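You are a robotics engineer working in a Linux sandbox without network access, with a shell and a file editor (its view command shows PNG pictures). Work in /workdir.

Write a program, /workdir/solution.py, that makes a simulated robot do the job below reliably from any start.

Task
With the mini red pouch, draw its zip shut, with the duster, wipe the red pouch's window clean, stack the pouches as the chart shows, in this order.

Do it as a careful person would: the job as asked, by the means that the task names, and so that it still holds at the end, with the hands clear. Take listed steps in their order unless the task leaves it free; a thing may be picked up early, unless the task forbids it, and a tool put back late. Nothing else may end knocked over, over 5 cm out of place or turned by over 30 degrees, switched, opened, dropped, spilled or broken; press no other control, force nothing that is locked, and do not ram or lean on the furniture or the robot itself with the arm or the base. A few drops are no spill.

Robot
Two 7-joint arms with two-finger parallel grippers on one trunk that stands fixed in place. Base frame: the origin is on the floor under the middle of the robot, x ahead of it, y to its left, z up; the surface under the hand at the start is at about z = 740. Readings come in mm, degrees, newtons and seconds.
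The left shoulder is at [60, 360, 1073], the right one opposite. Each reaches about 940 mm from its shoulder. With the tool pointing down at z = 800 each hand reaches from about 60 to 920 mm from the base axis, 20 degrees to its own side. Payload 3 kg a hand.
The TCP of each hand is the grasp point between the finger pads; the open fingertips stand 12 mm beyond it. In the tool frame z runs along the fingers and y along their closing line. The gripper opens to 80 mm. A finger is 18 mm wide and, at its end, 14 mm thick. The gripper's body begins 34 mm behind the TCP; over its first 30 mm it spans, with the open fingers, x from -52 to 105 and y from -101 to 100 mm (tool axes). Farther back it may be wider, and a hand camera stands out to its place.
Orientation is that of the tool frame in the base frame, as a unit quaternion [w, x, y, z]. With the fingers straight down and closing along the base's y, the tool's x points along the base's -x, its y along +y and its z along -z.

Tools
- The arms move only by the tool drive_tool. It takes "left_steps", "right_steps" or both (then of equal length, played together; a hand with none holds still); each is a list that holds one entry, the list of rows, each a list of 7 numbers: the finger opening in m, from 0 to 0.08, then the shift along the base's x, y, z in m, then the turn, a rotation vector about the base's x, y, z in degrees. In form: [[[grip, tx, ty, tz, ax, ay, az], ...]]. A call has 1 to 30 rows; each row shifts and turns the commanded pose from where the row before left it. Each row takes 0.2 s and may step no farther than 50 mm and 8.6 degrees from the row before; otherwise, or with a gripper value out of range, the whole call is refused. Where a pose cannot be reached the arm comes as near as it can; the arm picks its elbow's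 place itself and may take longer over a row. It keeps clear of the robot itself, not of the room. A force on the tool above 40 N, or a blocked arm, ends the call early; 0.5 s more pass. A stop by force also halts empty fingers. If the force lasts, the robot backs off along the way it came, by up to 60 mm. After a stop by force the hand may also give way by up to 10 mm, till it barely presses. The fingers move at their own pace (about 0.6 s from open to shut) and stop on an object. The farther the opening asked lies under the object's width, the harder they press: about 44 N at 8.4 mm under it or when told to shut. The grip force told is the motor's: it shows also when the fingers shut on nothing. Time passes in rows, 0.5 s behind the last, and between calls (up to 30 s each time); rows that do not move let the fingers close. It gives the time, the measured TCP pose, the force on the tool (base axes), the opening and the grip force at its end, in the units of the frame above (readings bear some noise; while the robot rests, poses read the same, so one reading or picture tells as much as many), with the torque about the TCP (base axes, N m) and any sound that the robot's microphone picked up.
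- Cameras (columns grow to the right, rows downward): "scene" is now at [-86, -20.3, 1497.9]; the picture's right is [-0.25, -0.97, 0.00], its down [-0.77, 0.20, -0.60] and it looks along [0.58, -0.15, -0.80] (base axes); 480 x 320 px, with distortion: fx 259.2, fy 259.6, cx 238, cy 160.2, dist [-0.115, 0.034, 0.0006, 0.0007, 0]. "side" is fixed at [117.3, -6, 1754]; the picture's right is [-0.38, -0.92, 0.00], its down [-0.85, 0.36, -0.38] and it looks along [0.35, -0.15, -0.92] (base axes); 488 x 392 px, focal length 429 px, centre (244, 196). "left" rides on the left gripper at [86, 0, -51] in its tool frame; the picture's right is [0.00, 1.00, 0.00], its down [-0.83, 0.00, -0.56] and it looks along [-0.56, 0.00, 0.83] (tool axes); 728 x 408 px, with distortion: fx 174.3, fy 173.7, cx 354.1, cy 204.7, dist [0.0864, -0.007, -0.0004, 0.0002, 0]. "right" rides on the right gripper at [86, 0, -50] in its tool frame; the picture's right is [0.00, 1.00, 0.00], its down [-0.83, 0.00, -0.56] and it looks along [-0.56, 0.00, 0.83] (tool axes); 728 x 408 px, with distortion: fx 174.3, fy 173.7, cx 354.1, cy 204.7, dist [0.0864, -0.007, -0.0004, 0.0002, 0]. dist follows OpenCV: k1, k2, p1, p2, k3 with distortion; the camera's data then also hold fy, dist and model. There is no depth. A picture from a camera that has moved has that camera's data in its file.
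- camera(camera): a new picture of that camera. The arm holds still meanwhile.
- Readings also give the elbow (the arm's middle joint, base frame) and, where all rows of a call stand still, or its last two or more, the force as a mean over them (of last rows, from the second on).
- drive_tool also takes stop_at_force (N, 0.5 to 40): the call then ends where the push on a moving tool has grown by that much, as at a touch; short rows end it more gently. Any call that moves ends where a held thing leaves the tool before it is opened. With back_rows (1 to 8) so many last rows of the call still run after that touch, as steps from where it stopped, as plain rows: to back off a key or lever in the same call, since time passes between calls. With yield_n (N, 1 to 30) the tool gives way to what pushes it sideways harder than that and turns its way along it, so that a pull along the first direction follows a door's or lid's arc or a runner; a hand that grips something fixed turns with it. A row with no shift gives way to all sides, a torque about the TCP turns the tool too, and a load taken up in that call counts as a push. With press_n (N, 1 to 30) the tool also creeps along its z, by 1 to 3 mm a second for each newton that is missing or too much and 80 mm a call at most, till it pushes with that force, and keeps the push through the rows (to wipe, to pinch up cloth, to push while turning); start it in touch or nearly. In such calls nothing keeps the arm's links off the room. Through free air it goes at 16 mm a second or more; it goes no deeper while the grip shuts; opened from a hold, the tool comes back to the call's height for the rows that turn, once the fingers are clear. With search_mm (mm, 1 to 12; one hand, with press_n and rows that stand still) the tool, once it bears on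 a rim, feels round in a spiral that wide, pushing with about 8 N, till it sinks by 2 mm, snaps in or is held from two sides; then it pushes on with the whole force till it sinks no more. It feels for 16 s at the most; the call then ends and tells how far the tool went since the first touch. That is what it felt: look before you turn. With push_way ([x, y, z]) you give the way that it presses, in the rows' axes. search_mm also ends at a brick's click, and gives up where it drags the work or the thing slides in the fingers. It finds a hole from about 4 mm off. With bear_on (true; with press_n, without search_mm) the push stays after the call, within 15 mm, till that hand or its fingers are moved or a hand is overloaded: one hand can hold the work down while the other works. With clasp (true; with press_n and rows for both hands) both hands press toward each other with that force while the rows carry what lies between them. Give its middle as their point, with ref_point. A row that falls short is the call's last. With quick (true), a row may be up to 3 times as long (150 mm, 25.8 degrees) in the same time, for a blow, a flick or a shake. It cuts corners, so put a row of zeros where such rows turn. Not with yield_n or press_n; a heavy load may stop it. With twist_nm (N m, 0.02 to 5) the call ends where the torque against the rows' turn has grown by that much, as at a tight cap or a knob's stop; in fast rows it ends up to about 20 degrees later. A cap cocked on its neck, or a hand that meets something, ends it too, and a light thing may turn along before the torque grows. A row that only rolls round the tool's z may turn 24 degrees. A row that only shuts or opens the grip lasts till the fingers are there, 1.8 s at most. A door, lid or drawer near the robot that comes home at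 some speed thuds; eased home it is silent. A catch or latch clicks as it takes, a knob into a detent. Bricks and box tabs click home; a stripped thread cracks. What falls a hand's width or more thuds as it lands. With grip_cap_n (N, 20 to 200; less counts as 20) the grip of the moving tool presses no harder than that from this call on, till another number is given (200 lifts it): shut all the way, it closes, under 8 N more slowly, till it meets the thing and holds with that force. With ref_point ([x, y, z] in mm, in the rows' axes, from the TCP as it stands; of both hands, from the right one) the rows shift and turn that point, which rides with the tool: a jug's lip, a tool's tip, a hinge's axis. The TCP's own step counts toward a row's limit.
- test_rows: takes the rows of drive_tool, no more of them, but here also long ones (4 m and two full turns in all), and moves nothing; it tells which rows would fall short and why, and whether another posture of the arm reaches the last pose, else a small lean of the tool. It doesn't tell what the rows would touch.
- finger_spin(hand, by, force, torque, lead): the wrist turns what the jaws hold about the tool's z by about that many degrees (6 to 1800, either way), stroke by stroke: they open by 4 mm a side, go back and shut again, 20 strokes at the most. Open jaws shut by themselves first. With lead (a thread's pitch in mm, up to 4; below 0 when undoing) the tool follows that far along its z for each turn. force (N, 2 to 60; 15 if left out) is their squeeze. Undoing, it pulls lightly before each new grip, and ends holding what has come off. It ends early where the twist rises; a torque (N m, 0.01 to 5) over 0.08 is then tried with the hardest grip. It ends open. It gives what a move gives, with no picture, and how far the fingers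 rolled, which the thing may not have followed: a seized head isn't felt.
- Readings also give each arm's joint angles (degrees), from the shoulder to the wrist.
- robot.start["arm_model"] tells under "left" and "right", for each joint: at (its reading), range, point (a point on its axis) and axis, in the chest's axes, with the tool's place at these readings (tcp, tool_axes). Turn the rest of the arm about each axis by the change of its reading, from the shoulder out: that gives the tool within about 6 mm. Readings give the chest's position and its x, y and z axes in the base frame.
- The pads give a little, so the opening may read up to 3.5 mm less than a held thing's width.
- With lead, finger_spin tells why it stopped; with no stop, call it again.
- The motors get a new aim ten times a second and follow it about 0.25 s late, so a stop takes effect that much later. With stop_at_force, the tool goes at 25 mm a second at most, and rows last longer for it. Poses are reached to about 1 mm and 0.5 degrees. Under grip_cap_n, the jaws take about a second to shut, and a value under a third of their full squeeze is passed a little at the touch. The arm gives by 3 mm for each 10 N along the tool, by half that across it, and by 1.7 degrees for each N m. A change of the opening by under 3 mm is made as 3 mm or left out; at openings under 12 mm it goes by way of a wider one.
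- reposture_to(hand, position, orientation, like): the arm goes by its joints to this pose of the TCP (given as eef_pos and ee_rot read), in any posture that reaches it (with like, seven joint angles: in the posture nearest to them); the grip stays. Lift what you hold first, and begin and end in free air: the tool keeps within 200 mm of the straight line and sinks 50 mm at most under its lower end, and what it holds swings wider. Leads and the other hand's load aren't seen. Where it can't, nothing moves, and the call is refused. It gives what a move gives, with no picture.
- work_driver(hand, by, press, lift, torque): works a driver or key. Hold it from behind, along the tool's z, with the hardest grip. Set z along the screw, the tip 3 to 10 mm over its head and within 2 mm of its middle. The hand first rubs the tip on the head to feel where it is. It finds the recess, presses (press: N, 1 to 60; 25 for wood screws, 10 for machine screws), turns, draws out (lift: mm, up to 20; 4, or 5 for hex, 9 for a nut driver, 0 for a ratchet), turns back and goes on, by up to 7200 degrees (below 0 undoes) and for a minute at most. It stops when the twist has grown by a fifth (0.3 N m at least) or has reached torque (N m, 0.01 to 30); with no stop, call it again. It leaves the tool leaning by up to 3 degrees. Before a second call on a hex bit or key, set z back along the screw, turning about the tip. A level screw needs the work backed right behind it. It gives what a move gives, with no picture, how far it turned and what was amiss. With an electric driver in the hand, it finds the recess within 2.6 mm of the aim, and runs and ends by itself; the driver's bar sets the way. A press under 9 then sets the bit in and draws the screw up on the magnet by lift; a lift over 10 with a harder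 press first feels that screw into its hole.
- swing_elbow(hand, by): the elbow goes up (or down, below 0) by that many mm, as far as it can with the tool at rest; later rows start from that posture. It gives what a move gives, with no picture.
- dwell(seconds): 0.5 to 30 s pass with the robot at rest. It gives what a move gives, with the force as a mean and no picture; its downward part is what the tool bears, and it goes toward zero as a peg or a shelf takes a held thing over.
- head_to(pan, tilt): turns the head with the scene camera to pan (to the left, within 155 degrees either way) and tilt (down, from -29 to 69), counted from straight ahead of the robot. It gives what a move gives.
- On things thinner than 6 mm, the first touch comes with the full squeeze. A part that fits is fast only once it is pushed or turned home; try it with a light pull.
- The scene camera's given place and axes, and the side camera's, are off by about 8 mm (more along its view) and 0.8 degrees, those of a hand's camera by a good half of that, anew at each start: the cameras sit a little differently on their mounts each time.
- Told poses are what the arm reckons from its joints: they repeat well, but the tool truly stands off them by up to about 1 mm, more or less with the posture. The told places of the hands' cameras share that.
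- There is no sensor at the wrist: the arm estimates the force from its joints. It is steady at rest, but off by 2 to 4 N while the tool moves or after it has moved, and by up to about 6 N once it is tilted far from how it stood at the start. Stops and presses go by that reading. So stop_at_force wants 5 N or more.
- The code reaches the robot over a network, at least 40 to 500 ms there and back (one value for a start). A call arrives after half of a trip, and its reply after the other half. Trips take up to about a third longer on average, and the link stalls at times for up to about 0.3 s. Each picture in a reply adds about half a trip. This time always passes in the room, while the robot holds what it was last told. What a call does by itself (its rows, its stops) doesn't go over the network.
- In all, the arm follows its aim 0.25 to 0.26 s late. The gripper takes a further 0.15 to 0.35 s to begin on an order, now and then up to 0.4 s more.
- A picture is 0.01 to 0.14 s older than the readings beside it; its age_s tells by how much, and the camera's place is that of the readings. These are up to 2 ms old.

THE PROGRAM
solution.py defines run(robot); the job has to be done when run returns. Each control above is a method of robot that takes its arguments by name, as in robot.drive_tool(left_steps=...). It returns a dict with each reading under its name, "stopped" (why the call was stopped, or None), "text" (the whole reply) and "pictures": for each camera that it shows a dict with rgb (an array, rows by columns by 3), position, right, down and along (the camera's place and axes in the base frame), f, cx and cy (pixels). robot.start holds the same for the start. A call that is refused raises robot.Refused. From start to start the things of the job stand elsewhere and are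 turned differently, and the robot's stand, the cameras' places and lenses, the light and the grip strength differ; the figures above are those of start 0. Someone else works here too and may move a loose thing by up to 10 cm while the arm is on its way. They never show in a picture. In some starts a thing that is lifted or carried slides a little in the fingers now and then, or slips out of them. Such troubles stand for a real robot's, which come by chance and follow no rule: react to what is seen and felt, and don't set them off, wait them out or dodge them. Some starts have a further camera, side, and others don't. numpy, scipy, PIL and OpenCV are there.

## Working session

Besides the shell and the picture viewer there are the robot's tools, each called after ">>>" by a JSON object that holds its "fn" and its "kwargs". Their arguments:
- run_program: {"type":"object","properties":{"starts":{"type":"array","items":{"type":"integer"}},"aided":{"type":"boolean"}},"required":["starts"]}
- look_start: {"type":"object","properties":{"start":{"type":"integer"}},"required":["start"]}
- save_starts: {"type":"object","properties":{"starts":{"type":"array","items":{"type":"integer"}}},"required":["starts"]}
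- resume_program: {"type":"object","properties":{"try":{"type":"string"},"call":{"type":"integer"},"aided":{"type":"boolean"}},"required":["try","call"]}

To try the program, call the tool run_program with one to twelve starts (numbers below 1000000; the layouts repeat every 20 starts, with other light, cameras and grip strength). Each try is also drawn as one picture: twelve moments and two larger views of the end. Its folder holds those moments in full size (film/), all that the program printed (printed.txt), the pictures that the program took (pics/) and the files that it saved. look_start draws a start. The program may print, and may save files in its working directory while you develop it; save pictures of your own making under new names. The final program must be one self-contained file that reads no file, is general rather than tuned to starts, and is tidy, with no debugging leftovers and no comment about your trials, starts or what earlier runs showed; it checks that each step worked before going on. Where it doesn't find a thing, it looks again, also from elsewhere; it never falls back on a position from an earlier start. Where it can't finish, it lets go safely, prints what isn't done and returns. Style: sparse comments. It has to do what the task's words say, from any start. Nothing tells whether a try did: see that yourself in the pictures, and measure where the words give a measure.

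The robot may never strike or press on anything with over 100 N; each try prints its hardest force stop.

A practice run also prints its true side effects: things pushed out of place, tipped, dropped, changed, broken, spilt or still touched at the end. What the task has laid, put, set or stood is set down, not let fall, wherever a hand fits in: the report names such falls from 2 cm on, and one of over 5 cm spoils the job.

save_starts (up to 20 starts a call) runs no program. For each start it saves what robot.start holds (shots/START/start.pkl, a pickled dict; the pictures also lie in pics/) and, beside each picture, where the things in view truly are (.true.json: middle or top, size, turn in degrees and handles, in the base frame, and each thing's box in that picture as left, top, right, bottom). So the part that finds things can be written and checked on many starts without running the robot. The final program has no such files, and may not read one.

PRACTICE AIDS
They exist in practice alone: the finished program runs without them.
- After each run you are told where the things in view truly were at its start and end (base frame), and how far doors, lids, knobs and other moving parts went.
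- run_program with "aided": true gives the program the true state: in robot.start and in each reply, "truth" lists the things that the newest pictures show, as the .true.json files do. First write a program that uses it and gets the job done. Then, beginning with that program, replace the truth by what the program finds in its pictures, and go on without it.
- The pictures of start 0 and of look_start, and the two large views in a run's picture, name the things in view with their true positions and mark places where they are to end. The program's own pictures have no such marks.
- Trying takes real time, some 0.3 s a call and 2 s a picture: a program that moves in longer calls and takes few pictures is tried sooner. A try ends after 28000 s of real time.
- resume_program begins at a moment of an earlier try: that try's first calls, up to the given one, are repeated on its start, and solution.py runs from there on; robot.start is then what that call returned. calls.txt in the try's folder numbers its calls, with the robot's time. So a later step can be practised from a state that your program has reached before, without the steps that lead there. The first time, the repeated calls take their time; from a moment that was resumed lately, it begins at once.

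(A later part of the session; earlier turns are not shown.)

```bash
cd /workdir && cat src/p4_job.py
```

```text
# ---------------------------------------------------------------- the job

TABLE = 740.0
REACH = 778.0


class Job:
    def __init__(self, robot):
        self.rig = Rig(robot)
        self.left, self.right = self.rig.left, self.rig.right
        self.floor = TABLE + 10
        self.things, self.chart, self.stack, self.vacant = {}, [], [], None
        self.halves_wiped = self.half_turns = 0

    def attempt(self, step, *arguments, tries=3):
        for remaining in range(tries - 1, -1, -1):
            try:
                return step(*arguments)
            except Trouble as trouble:
                print(f'{step.__name__}: {trouble}')
                self.let_go()
                if not remaining:
                    raise

    def let_go(self):
        for arm in (self.left, self.right):
            arm.sync()
            try:
                if arm.holds() and arm.source:
                    pos, angles = arm.source
                    arm.travel(pos + Z * 110, angles)
                    arm.move(pos + Z * 3, pace=5, stop_at_force=8)
                arm.source = None
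                if arm.grip == 0:
                    arm.move(grip=16, rest=2)
                if apart(arm.pos, arm.home) > 50:
                    arm.move(arm.pos + Z * 45, pace=15)
                    arm.move(arm.pos + (0, 40 * arm.sign, 90))
                    arm.park()
            except Trouble as trouble:
                print(f'clearing the {arm.side} hand: {trouble}')

    # -- looking

    def hover(self, arm, kind, thing, yaw, shift=0.0):
        height = {'plate': 230, 'card': 210, 'rack': 190}.get(kind, 170)
        eye = thing.pos + shift + Z * height - heading(yaw) * (35 + 20 * abs(np.sin(np.radians(yaw - thing.yaw))))
        arm.aim(eye + vec(-40, 70, 0) * (kind == 'rack'), (yaw, 0, 0))

    def locate(self, arm, kind, guess, yaw=0.0):
        """Looks from straight above; failing that, from higher up and from all round."""
        shifts = [vec(0, 0, 110), vec(0, 130, 90), vec(0, -130, 90), vec(-110, 0, 90)]
        shift = np.zeros(3)
        for _ in range(8):
            self.hover(arm, kind, guess, yaw, shift)
            thing, quality = find(arm.look(), kind, Thing(guess.pos + shift * (0.6, 0.6, 0), guess.yaw))
            if quality > 0.55 and not shift.any() and apart(thing.pos, guess.pos) < (150 if kind == 'rack' else 35):
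                return thing
            if quality > 0.55:
                guess, shift = thing, np.zeros(3)
            elif shifts:
                shift = shifts.pop(0)
            else:
                break
        raise Trouble(f'the {kind} thing was not found')

    def survey(self):
        rig = self.rig
        rig.drive({arm: [Goal(arm.home, (0, 0, 0), 80)] for arm in (self.left, self.right)}, slack=60)
        view, rough = self.scan(('red',))
        rig.wall = max(thing.pos[0] for things in rough.values() for thing in things) + 50
        self.study_chart(view)
        red = self.gauge(rough['red'][0])
        _, self.things = self.scan(('red', 'duster', 'plate', 'rack') + ('blue',) * self.chart.count('blue'), view)
        bias = np.clip(red.pos - self.things['red'][0].pos, -35, 35)
        self.things = {kind: [Thing(pos + bias, yaw) for pos, yaw in things] for kind, things in self.things.items()}
        self.things['red'] = [red]

    def scan(self, wanted, view=None):
        for pan in (None, None, -10, -40, 20):
            if pan is not None:
                self.right.park()
                self.rig.call('head_to', pan=pan, tilt=50)
            view = view or self.rig.overview()
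            layout = find_layout(view, self.floor, self.rig.wall)
            if all(len(layout.get(kind, ())) >= wanted.count(kind) for kind in wanted):
                return view, layout
            view = None
        raise Trouble('not all things of the job were found')

    def gauge(self, guess):
        """Feels the board's height, and takes the right camera's tilt from two views of the red pouch."""
        arm = self.right
        red = self.locate(arm, 'red', guess)
        shots = [arm.shot]
        spot = find_bare_spot(arm.view(*arm.shot), at_height(red.pos, self.floor))
        if spot is None:
            raise Trouble('no bare spot shows on the board')
        arm.travel(at_height(spot, TABLE + 50), (0, 0, 0), 0)
        if not arm.move(at_height(spot, TABLE - 10), pace=2, stop_at_force=6):
            raise Trouble('the board was not felt')
        self.floor = arm.pos[2] - TIP - 0.3
        self.rig.clear = self.floor + 155
        red = Thing(at_height(red.pos, self.floor + THICK['red']), red.yaw)
        self.hover(arm, 'red', red, 110.0)
        shots.append(arm.shoot())

        def mismatch(*tilt):
            arm.tilt = vec(*tilt, 0)
            a, b = (find(arm.view(*shot), 'red', red)[0].pos for shot in shots)
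            return (a - b)[:2]

        gaps = np.array([mismatch(*tilt) for tilt in ((0.03, 0), (0, 0.03), (-0.03, 0), (0, -0.03))])
        tilt = np.linalg.lstsq((gaps[2:] - gaps[:2]).T / 0.06, gaps.mean(axis=0), rcond=None)[0]
        arm.tilt = vec(*tilt, 0) * (norm(tilt) < 0.04)
        return find(arm.view(*shots[1]), 'red', red)[0]

    def study_chart(self, overview):
        """Reads the chart, whose distance is also that of the wall."""
        arm, safe = self.left, self.rig.wall
        guess = find_chart_bar(overview, safe + 70)
        eyes, points = [], []
        for aside in (90, -90, 0, -250, 250):
            arm.aim(vec(safe - 230, aside + (0 if guess is None else guess[1]), self.floor + 380), (0, 30, 0))
            view = arm.look()
            point = find_chart_bar(view, safe)
            if point is not None:
                eyes, points = eyes + [view.eye], points + [point]
            if len(points) == 2:
                break
        else:
            raise Trouble('the chart was not found')
        bar = crossing(eyes, points)
        self.rig.wall = bar[0] - 2
        for back, height in ((160, 230), (190, 260), (150, 200)):
            arm.aim(at_height(bar - X * back, self.floor + height), (0, 45, 0))
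            self.chart = read_chart(arm.look(), bar, self.floor)
            if self.chart.count('red') == 1 and 'blue' in self.chart:
                return arm.park()
        raise Trouble('the chart could not be read')

    # -- the zip

    def inspect_zip(self, expected):
        arm = self.right
        red = self.things['red'][0] = self.locate(arm, 'red', self.things['red'][0], 70.0)
        views = [arm.view(*arm.shot)]
        for side in (expected, -expected):
            angles = (red.yaw + 90 + 25 * side, 0, 0)
            arm.aim(red.at(50 * side + 10, -135, 110), angles)
            views.append(arm.look())
            s, azimuth, quality = find_pull(views, red)
            if quality > 0.25:
                return red, s, azimuth
        raise Trouble('the pull was not found')

    def shut_zip(self):
        red, s, azimuth = self.inspect_zip(-1)
        if s < ZIP_END - 9:
            self.draw_zip(red, s, azimuth)
            _, s, _ = self.inspect_zip(1)
        if s < ZIP_END - 9:
            raise Trouble('the slider is not at its end')

    def draw_zip(self, red, start, azimuth):
        arm = self.right

        def goal(s, yaw, pitch, height, pace=5.0):
            pos = red.at(*(zip_track(s)[0] - 13 * heading(yaw)))
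            return Goal(at_height(pos, self.floor + height), (red.yaw + yaw, pitch, 0), pace=pace)

        inward = zip_track(start)[1]
        yaw = min(np.clip(azimuth, inward - 15, inward + 15), 145.0)
        lean = min(arm.lean(*goal(start, yaw, 0, 0)[:2]), 8)
        arm.follow([goal(start, yaw, -lean, 75, 30)._replace(grip=44)] + [Goal()] * 3)
        arm.follow([goal(start, yaw, -lean, 14.5 + lean / 10, 9)])
        arm.move(grip=0, rest=2, grip_cap_n=200)
        if not 0.7 < arm.opening < 2.6:
            raise Trouble('the pull is not between the fingers')
        path = [goal(s, np.clip(zip_track(s)[1], 85, 145), np.interp(s, (-30, 50), (-lean, 13)),
                     np.interp(s, (-30, 20), (17, 22))) for s in np.linspace(start, ZIP_END + 9, 24)]
        arm.follow(path[:1])
        aside, angles = at_height(red.at(0, 230), self.rig.clear), (red.yaw - 65, 16, 0)
        self.left.travel(aside, angles)
        self.hold(red.at(-4, 35), angles, 50)
        arm.follow(path + [Goal()] * 2, slack=10)
        arm.follow(path[-2:-1])
        arm.move(grip=14, rest=2)
        arm.move(arm.pos - heading(arm.angles[0]) * 15 + Z * 12, pace=8)
        self.left.follow([Goal(self.left.pos + Z * 55, pace=12), Goal(aside)])
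        self.left.park()

    def hold(self, point, angles, grip):
        arm = self.left
        arm.follow([Goal(point + (0, 40, 60), angles, grip), Goal(point + Z * 30, pace=25),
                    Goal(at_height(point, self.floor + 23), pace=8)])
        arm.move(rest=3, press_n=20, bear_on=True, push_way=[0, 0, -1])

    # -- the window

    def wipe_window(self):
        arm = self.right
        self.take_duster()
        while self.halves_wiped < 2:
            if self.halves_wiped > self.half_turns:
                self.turn_pouch()
            self.wipe_half()
        self.left.park()
        pos, angles = arm.source
        arm.travel(pos + Z * 65, angles)
        arm.move(pos + Z * 3, pace=10)
        arm.move(grip=50, rest=1)
        arm.source = None
        arm.move(pos + Z * 90, pace=25)
        self.things['duster'] = [self.locate(arm, 'duster', self.things['duster'][0])]

    def take_duster(self):
        arm = self.right
        for yaw, height, grip in ((0, 14.0, 44), (70, 12.5, 60), (0, 11.5, 70)):
            duster = self.things['duster'][0] = self.locate(arm, 'duster', self.things['duster'][0])
            lean = arm.lean(duster.pos, (yaw, 0, 0))
            pos, angles = at_height(duster.pos, self.floor + height + lean / 10), (yaw, -lean, 0)
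            arm.follow([Goal(pos + Z * 70, angles, grip, 25), Goal(pos + Z * 25, pace=20), Goal(pos, pace=7)])
            arm.move(grip=0, rest=2, grip_cap_n=200)
            if arm.holds():
                arm.source = pos, angles
                return arm.move(at_height(pos, self.rig.clear), pace=25)
        raise Trouble('the duster could not be pinched up')

    def stand_by(self):
        red = self.things['red'][0]
        self.right.travel(at_height(red.at(40, -220), self.rig.clear), (red.yaw + 90, 10, 0))

    def wipe_half(self):
        """Wipes the right half of the window while the left hand holds the other."""
        arm = self.right
        for _ in range(3):
            self.stand_by()
            red = self.things['red'][0] = self.locate(self.left, 'red', self.things['red'][0], -90.0)
            self.hold(red.at(0, 60), (red.yaw - 90, 20, 0), 44)
            angles = (red.yaw + 90, 28, -arm.lean(red.at(-30, -58), (red.yaw + 90, 28, 0)))
            arm.follow([Goal(red.at(0, -60, 100), angles, pace=30), Goal(red.at(0, -35, 70), pace=20),
                        Goal(red.at(0, -35, 3), pace=12)])
            arm.follow([Goal(red.at(x, y, z), pace=17) for x in (0, 15, 30, -15, -30)
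                        for y, z in ((-58, 3), (0, -1), (-58, 3))], slack=10)
            if not arm.holds():
                raise Trouble('the duster has left the fingers')
            arm.move(red.at(0, -70, 120), pace=25)
            self.stand_by()
            self.left.move(self.left.pos + Z * 55, pace=12)
            self.things['red'] = [self.locate(self.left, 'red', red, -90.0)]
            if apart(self.things['red'][0].at(0, -40), red.at(0, -40)) < 12:
                self.halves_wiped += 1
                return
        raise Trouble('the pouch slides about under the duster')

    def turn_pouch(self):
        """Half a turn under the spread fingers, far enough from the plate for the corners to pass."""
        arm, red, plate = self.left, self.things['red'][0], self.things['plate'][0]
        spot = red.pos
        while norm(np.maximum(abs(plate.local(spot)[:2]) - PLATE, 0)) < 95 and apart(spot, red.pos) < 25:
            spot = spot + Y * 5
        arm.travel(red.pos + Z * 40, (red.yaw, 0, 0), 80)
        arm.follow([Goal(red.pos - Z, pace=10), Goal(), Goal(spot - Z, pace=5), Goal(angles=(-188, 0, 0)), Goal(),
                    Goal(spot + Z * 50, pace=15)])
        self.things['red'] = [Thing(spot)]
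        self.half_turns += 1

    # -- the stack

    def build_stack(self):
        self.stack = [('plate', self.attempt(self.locate, self.right, 'plate', self.things['plate'][0]))]
        for kind in self.chart:
            self.attempt(self.add_layer, kind)

    def target(self):
        """Where the next layer goes: between the plate's middle and that of the top layer."""
        plate, top = self.stack[0][1], self.stack[-1][1]
        yaw = wrap(plate.yaw, -10)
        return Thing(at_height((plate.pos + top.pos) / 2, top.pos[2]), (yaw + wrap(top.yaw, yaw)) / 2)

    def add_layer(self, kind):
        if kind == 'card':
            self.take_card()
            self.lay_card()
        else:
            self.take_pouch(self.right, self.next_pouch(kind))
            self.lay_pouch(self.right, self.target(), THICK[kind])
        pos, yaw = self.target()
        layer = self.locate(self.right, kind, Thing(pos + Z * THICK[kind], yaw))
        print('LAYER', kind, layer.pos - pos, layer.yaw - yaw)
        self.stack.append((kind, layer))
        self.rig.clear = max(self.rig.clear, layer.pos[2] + 60)

    def take_card(self):
        arm = self.right
        card = self.locate(arm, 'rack', self.things['rack'][0])
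        pos, angles = card.pos - Z * 13, (card.yaw, 0, 0)
        arm.move(pos + Z * 45, angles, 16, pace=25, rest=3)
        if arm.move(pos, pace=5, stop_at_force=7):
            raise Trouble('a finger met the cards')
        arm.move(pos, angles, 0, rest=5, grip_cap_n=200)
        if not arm.holds():
            raise Trouble('no card is between the fingers')
        arm.source = pos, angles
        arm.follow([Goal(pos + Z * 30, pace=12), Goal(pos + Z * 130, pace=30)])

    def lay_card(self):
        """Stands the card on its far edge and lets it lean down on the lower finger."""
        arm, (below, _) = self.right, self.stack[-1]
        spot = self.target()
        roll, yaw = 22.0, spot.yaw + 90
        held = tool(yaw, 0, roll)[:, 2] * (2 * CARD[0] - 13)
        arm.travel(at_height(spot.at(42, 0) - held, max(arm.pos[2], spot.pos[2] + 140)), (yaw, 0, roll))
        find(arm.look(), below, self.stack[-1][1])
        foot = self.rig.off_wall(spot.at(42, 0) - held, arm.angles) + held
        arm.follow([Goal(foot - held + Z * 20, pace=25), Goal(foot - held + Z * 2, pace=6)])
        arm.move(grip=80, rest=1)
        arm.source = None
        way = heading(spot.yaw)

        def support(lean, push=0.0):
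            angles = (yaw, 0, np.interp(lean, (44, 90), (roll, 12)))
            tip = foot + way * push + 106 * (Z * np.cos(np.radians(lean)) - way * np.sin(np.radians(lean)))
            return Goal(tip - tool(*angles) @ vec(0, 40, -3), angles, pace=6 if push else 9)

        end, push = (80, 0.1) if below == 'plate' else (87, CARD[0] - spot.local(foot)[0])
        arm.follow([support(lean) for lean in np.linspace(44, end, 11)] + [support(end, push), Goal(), support(end, -9)])

    def next_pouch(self, colour):
        """The nearest pouch of the colour; the left hand brings it over if it is out of reach."""
        pouches, shoulder = self.things[colour], self.right.shoulder
        pouches.sort(key=lambda pouch: apart(pouch.pos, self.stack[0][1].pos))
        if apart(pouches[0].pos - X * 45, shoulder) > REACH and self.vacant:
            self.right.park()
            self.take_pouch(self.left, self.locate(self.left, colour, pouches[0], -90.0))
            self.lay_pouch(self.left, Thing(at_height(self.vacant.pos, self.floor)), THICK[colour])
            self.left.park()
            pouches[0] = self.vacant
        self.vacant = self.locate(self.right, colour, pouches.pop(0), 90.0)
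        return self.vacant

    def take_pouch(self, arm, pouch):
        """Pinches the long wall on the robot's side."""
        pouch = Thing(pouch.pos, wrap(pouch.yaw))
        pos, angles = pouch.at(-44.5, 0, -5.5), (pouch.yaw - 90 * arm.sign, 0, 0)
        arm.follow([Goal(pos + Z * 80, angles, 30, 25), Goal(pos + Z * 25, pace=20), Goal(pos, pace=8)])
        arm.move(grip=0, rest=3, grip_cap_n=20)
        if not arm.holds():
            raise Trouble('the pouch is not between the fingers')
        arm.source = pos, angles
        way = heading(pouch.yaw)
        arm.follow([Goal(pos + way * 10 + Z * 40, pace=10), Goal(pos + way * 20 + Z * 150, pace=18)])

    def lay_pouch(self, arm, spot, thick):
        """It hangs from the fingers, so its far side touches first and it levels out on the way down."""
        pos, angles = spot.at(-46.5, 0, thick - 5.5), (spot.yaw - 90 * arm.sign, 0, 0)
        way, height = heading(spot.yaw), max(arm.pos[2], spot.pos[2] + 140)
        arm.follow([Goal(at_height(arm.pos, height), pace=25), Goal(at_height(pos + way * 12, height), angles, pace=22),
                    Goal(), Goal()])
        arm.look()
        arm.follow([Goal(pos + way * ahead + Z * up, pace=pace)
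                    for ahead, up, pace in ((12, 105, 15), (12, 60, 8), (8, 40, 7), (2, 20, 7), (0, 7, 5))])
        arm.move(grip=14, rest=2)
        arm.source = None
        arm.move(pos + Z * 60, pace=12)
```

```bash
cd /workdir && cat dev/trace.py dev/mk.py dev/m3.py dev/off.py dev/mont.py; cat dev/mock.py | head -150; ls runs/016_start0 | head -80
```

```text
# ---- development tracing
import pickle as _pk, time as _tm, sys as _sys
np.set_printoptions(suppress=True, precision=1, linewidth=220)
_call = Rig.call
_N = [0]; _T0 = _tm.time(); _SEEN = {}
def _traced(self, name, **a):
    o = _call(self, name, **a); _N[0] += 1
    f = _sys._getframe(1); names = []
    while f and f.f_code.co_name != 'run':
        if f.f_code.co_name not in ('drive', 'follow', 'move', 'picture', 'look', 'shoot', 'travel', 'aim', 'hover', 'attempt', '<lambda>', '<listcomp>', '<genexpr>'): names.append(f.f_code.co_name)
        f = f.f_back
    tag = '.'.join(names[::-1][-3:])
    if name == 'camera':
        c = a['camera']; arm = getattr(self, c, None); tag = getattr(self, 'tag', None) or tag; self.tag = None
        _pk.dump({**o['pictures'][c], 'cam': c, 'mount': arm and arm.mount, 'tilt': arm and arm.tilt, 'truth': o.get('truth'), 'read': {k: v for k, v in self.state.items() if k not in ('pictures', 'arm_model')}}, open(f'{_N[0]:03d}_{tag}.pkl', 'wb'))
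        print(f'[{_N[0]}] pic {c} {tag}')
    else:
        for arm in (self.left, self.right):
            if arm.side + '_steps' in a or a.get('hand') == arm.side:
                print(f"[{_N[0]}] t={o.get('t')} r={_tm.time()-_T0:.0f} {tag} {arm.side[0]} {arm.reading('eef_pos')} a={np.round(arm.angles).astype(int)} e={arm.error():.1f} F={arm.reading('contact_force')} o={arm.opening} g={arm.reading('gripper_force')} q={np.round(arm.reading('joint angles')).astype(int)}" + (f" STOP {o['stopped']}" if o.get('stopped') else '') + (f" SND {o['sound']}" if o.get('sound') else ''))
    for t in o.get('truth') or []:
        if not any(w in t['name'] for w in ('pouch', 'card', 'duster', 'plate')): continue
        key = (t['name'], *t['centre'], t.get('yaw'), t.get('tilt'))
        if not any(k[0] == key[0] and max(abs(np.array(k[1:4]) - key[1:4])) < 2 and k[4:] == key[4:] for k in _SEEN):
            _SEEN[key] = 1
            print('        T', t['name'], [int(v) for v in t['centre']], t.get('yaw', ''), t.get('tilt', ''), t.get('top_z', ''), [[int(v) for v in c[:2]] for c in t.get('corners', [])] or '')
    return o
Rig.call = _traced
def truth(rig, name): return [t for t in rig.state.get('truth') or [] if name in t['name']]
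def _logged(f):
    def g(*a):
        o = f(*a); print('    >>', f.__name__, *[x for x in a if isinstance(x, str)], str(o).replace('np.float64', '').replace('array', '')[:700]); return o
    return g
_find = find
def find(view, kind, guess):
    t, q = _find(view, kind, guess); print(f'    >> find {kind} {t.pos} yaw {t.yaw:.1f} q={q:.2f} (guess {guess.pos} {guess.yaw:.0f})'); return t, q
find_pull, read_chart, crossing = map(_logged, (find_pull, read_chart, crossing))
# mk.py "zw:0,3" "s:20,21" -> dev/m3.py, which picks the steps by start
import sys,pickle
M={}
for a in sys.argv[1:]:
    m,l=a.split(':')
    for i in l.split(','): M[pickle.load(open(f'/workdir/shots/{i}/start.pkl','rb'))['left_eef_pos'][0]]=m
open('/workdir/dev/m3.py','w').write(f'''
def run(robot):
    mode = {M}.get(robot.start['left_eef_pos'][0], 'zws')
    job = Job(robot)
    try:
        job.attempt(job.survey, tries=1)
        print('SURVEY', job.floor, job.rig.wall, np.degrees(job.right.tilt).round(2).tolist(), job.chart, {{k: [t.pos for t in v] for k, v in job.things.items()}})
        for k, step in (('z', job.shut_zip), ('w', job.wipe_window)):
            try:
                if k in mode: job.attempt(step, tries=2)
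            except Trouble: pass
        if 's' in mode: job.build_stack(); job.let_go()
    except Trouble as e: print('END', e)
''')

def run(robot):
    mode = {622.2: 'zw', 483.5: 'zw', 535.8: 'zw', 484.1: 'zw', 592.8: 'zw', 603.1: 'zw', 524.4: 's', 480.7: 's', 637.5: 's', 482.7: 's', 408.3: 's', 696.4: 's'}.get(robot.start['left_eef_pos'][0], 'zws')
    job = Job(robot)
    try:
        job.attempt(job.survey, tries=1)
        print('SURVEY', job.floor, job.rig.wall, np.degrees(job.right.tilt).round(2).tolist(), job.chart, {k: [t.pos for t in v] for k, v in job.things.items()})
        for k, step in (('z', job.shut_zip), ('w', job.wipe_window)):
            try:
                if k in mode: job.attempt(step, tries=2)
            except Trouble: pass
        if 's' in mode: job.build_stack(); job.let_go()
    except Trouble as e: print('END', e)
exec(open('/workdir/src/p1_base.py').read())
import pickle,time,glob,json
np.set_printoptions(suppress=True,precision=2,linewidth=200)
def pose(s,h):
    w,x,y,z=s[h+'_ee_rot']; return np.array(s[h+'_eef_pos']),Rotation.from_quat([x,y,z,w]).as_matrix()
def toolview(p,s,h):
    t,R=pose(s,h)
    return View(p,R.T@(p['position']-t),np.array([p['right'],p['down'],p['along']])@R)
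def start(i): return pickle.load(open(f'/workdir/shots/{i}/start.pkl','rb'))
def mount(s,h):
    v=toolview(s['pictures'][h],s,h); return v.eye+fit_mount(v,s[h+'_opening'])[0]
def baseview(p,s,h,m):
    t,R=pose(s,h); return View(p,t+R@m,np.array([p['right'],p['down'],p['along']]))
def raster(v,o,a,b,w,h,s,img=None):
    A,B=np.meshgrid(np.arange(w*s)/s-w/2,np.arange(h*s)/s-h/2)
    return v.sample(v.rgb[...,::-1].copy() if img is None else img,v.project(np.array(o,float)+A[...,None]*a+B[...,None]*b))
def mont(I,cols,name='/workdir/tmp/m1.png'):
    I=[np.clip(i if i.ndim==3 else np.dstack([i]*3),0,255).astype(np.uint8) for i in I]
    H=max(i.shape[0] for i in I);W=max(i.shape[1] for i in I)
    I=[cv2.copyMakeBorder(i,0,H-i.shape[0],0,W-i.shape[1],0) for i in I]
    while len(I)%cols: I.append(I[0]*0)
    cv2.imwrite(name,np.vstack([np.hstack(I[i:i+cols]) for i in range(0,len(I),cols)]))
def things(i):
    T=[]
    for f in glob.glob(f'/workdir/shots/{i}/pics/*.true.json'):
        for t in json.load(open(f))['things']:
            if not any(t['centre']==u['centre'] for u in T): T.append(t)
    return T
exec(open('/workdir/src/p2_find.py').read()); exec(open('/workdir/src/p3_arm.py').read())
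def load(f):
    p=pickle.load(open(f,'rb')); c=p['cam']
    if c=='scene': v=View(p,vec(*p['position']),picture_axes(p))
    else:
        a=Arm.__new__(Arm); a.mount=p['mount']; a.tilt=p.get('tilt',np.zeros(3)); v=a.view(p,*pose(p['read'],c),p['read'][c+'_opening'])
    v.truth=p['truth'] or []; v.name=f.split('runs/')[-1]; v.p=p
    return v
def tr(v,n): return [t for t in v.truth if n in t['name']]
def label(im,t):
    im=np.ascontiguousarray(np.clip(im,0,255).astype(np.uint8)); cv2.putText(im,t,(3,12),0,0.42,(0,255,255),1); return im
def planimg(pl): return pl.view.sample(pl.view.rgb[...,::-1].copy(),pl.view.project(pl.points))
def draw(v,pts,im=None,col=(0,255,0),s=1):
    im=np.ascontiguousarray(v.rgb[...,::-1].astype(np.uint8)) if im is None else im
    for u in v.project(np.array(pts)): cv2.circle(im,tuple(np.round(u*s+(s-1)/2).astype(int).tolist()),0,col,-1)
    return im
def colourmap(v):
    im=np.zeros(v.free.shape+(3,),np.uint8)
    for k,c in (('pull',(255,0,255)),('wood',(90,160,200)),('rack',(20,60,100)),('plate',(255,255,255)),('duster',(0,200,0)),('red',(0,0,255)),('blue',(255,100,0))): im[(colour_mask(v,k)*v.free)>0]=c
    return im
import sys, cv2, numpy as np, pickle
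# usage: mont.py out cols scale files... ; file may be path[:x0,y0,x1,y1][:r]
out, cols, sc = sys.argv[1], int(sys.argv[2]), float(sys.argv[3])
I=[]
for f in sys.argv[4:]:
    a=f.split(':')
    im = pickle.load(open(a[0],'rb'))['rgb'][...,::-1].copy() if a[0].endswith('.pkl') else cv2.imread(a[0])
    for o in a[1:]:
        if o=='r': im=im[::-1,::-1].copy()
        else:
            x0,y0,x1,y1=map(int,o.split(',')); im=im[y0:y1,x0:x1]
    im=cv2.resize(im,None,fx=sc,fy=sc,interpolation=cv2.INTER_CUBIC if sc>1 else cv2.INTER_AREA)
    cv2.putText(im,'/'.join(a[0].split('/')[-3:]).replace('runs/','').replace('pics/','')[:-4],(3,12),0,0.45,(0,255,255),1)
    I.append(im)
H=max(i.shape[0] for i in I);W=max(i.shape[1] for i in I)
I=[cv2.copyMakeBorder(i,0,H-i.shape[0],0,W-i.shape[1],0) for i in I]
while len(I)%cols: I.append(I[0]*0)
cv2.imwrite(out,np.vstack([np.hstack(I[i:i+cols]) for i in range(0,len(I),cols)]))
# kinematic stand-in: catches Python errors and reports hand-hand and hand-wall clearance
import sys, os, pickle, numpy as np
sys.path.insert(0,'/workdir/dev'); import kin
from scipy.spatial.transform import Rotation as Rot
S=int(sys.argv[1]) if len(sys.argv)>1 else 5
os.makedirs('/tmp/mock',exist_ok=True); os.chdir('/tmp/mock')
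G={}; exec(compile(open('/workdir/solution.py').read(),'solution.py','exec'),G)
st=pickle.load(open(f'/workdir/shots/{S}/start.pkl','rb'))
import json,glob
T=[t for f in glob.glob(f'/workdir/shots/{S}/pics/*.true.json') for t in json.load(open(f))['things']]
B=np.array([t for t in T if 'board' in t['name']][0]['centre'])
class R:
    class Refused(Exception): pass
    def __init__(s):
        s.start=st; s.p={h:np.array(st[h+'_eef_pos']) for h in ('left','right')}; s.R={h:Rot.from_quat(np.roll(st[h+'_ee_rot'],-1)) for h in s.p}; s.o={h:80. for h in s.p}; s.t=0; s.n=0
    def rep(s,stop=None):
        d={'stopped':stop,'t':round(s.t,1),'text':''}
        for h in s.p: d.update({h+'_eef_pos':s.p[h].tolist(),h+'_ee_rot':np.roll(s.R[h].as_quat(),1).tolist(),h+'_opening':s.o[h] or 1.5})
        return d
    def check(s):
        H={h:kin.hand(s.p[h],s.R[h].as_matrix(),s.o[h]) for h in s.p}; w=[]
        if np.linalg.norm(s.p['left']-s.p['right'])<330:
            d=kin.dist(H['left'],H['right'])
            if d<14: w.append(f'hands {d:.0f}')
        for h in H:
            d=B[0]+242-H[h][:,0].max()
            if d<14: w.append(f'{h} wall {d:.0f}')
            z=H[h][:len(kin.HAND),2].min()
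            if z<768: w.append(f'{h} body z {z:.0f}')
        if w: print('   !!',w,s.p['left'].round(),s.p['right'].round())
    def drive_tool(s,**a):
        n=max(len(a[k][0]) for k in a if k.endswith('_steps')); assert 1<=n<=30; json.dumps(a)
        for i in range(n):
            for h in s.p:
                if h+'_steps' in a:
                    r=np.array(a[h+'_steps'][0][i]); assert np.linalg.norm(r[1:4])<=.05 and np.linalg.norm(r[4:])<=8.6 and 0<=r[0]<=.08
                    s.p[h]=s.p[h]+r[1:4]*1000; s.R[h]=Rot.from_rotvec(r[4:],degrees=True)*s.R[h]; s.o[h]=r[0]*1000
                    if 'stop_at_force' in a and s.p[h][2]<761.3: s.p[h][2]=761.3; return s.rep('force')
            s.t+=.2; s.check()
        s.t+=.7; return s.rep()
    def reposture_to(s,**a):
        json.dumps(a); h=a['hand']; s.p[h]=np.array(a['position']); s.R[h]=Rot.from_quat(np.roll(a['orientation'],-1)); s.t+=2.2; s.check(); return s.rep()
    def head_to(s,**a): return s.rep()
    def dwell(s,**a): return s.rep()
    def camera(s,camera): s.n+=1; s.t+=.5; return {**s.rep(),'pictures':{camera:st['pictures'][camera]}}
Thing=G['Thing']; n=[0]
def pull(*a): n[0]+=1; return (-34.,0.,.6) if n[0]==1 else (64.,150.,.6)
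G.update(find=lambda v,k,g,*a:(Thing(g.pos+(1,1,0),0. if k in('rack','duster') else g.yaw),.9),find_pull=pull,find_bare_spot=lambda v,p:p+(0,130,0),find_chart_bar=lambda v,x:v.eye+(np.array([B[0]+242,B[1]+235,1027])-v.eye)*(x-v.eye[0])/(B[0]+242-v.eye[0]),read_chart=lambda *a:['card','blue']*3+['card','red'])
r=R(); G['run'](r); print('mock time',r.t,'pictures',r.n)
002_survey.scan.overview.pkl
004_survey.study_chart.pkl
006_survey.study_chart.pkl
008_survey.study_chart.pkl
011_survey.gauge.locate.pkl
018_survey.gauge.pkl
020_shut_zip.inspect_zip.locate.pkl
023_shut_zip.inspect_zip.pkl
034_shut_zip.inspect_zip.locate.pkl
037_shut_zip.inspect_zip.pkl
048_wipe_window.take_duster.locate.pkl
054_wipe_window.wipe_half.locate.pkl
075_wipe_window.take_duster.locate.pkl
082_wipe_window.wipe_half.locate.pkl
calls.txt
film
film.png
pics
printed.txt
solution.py
```

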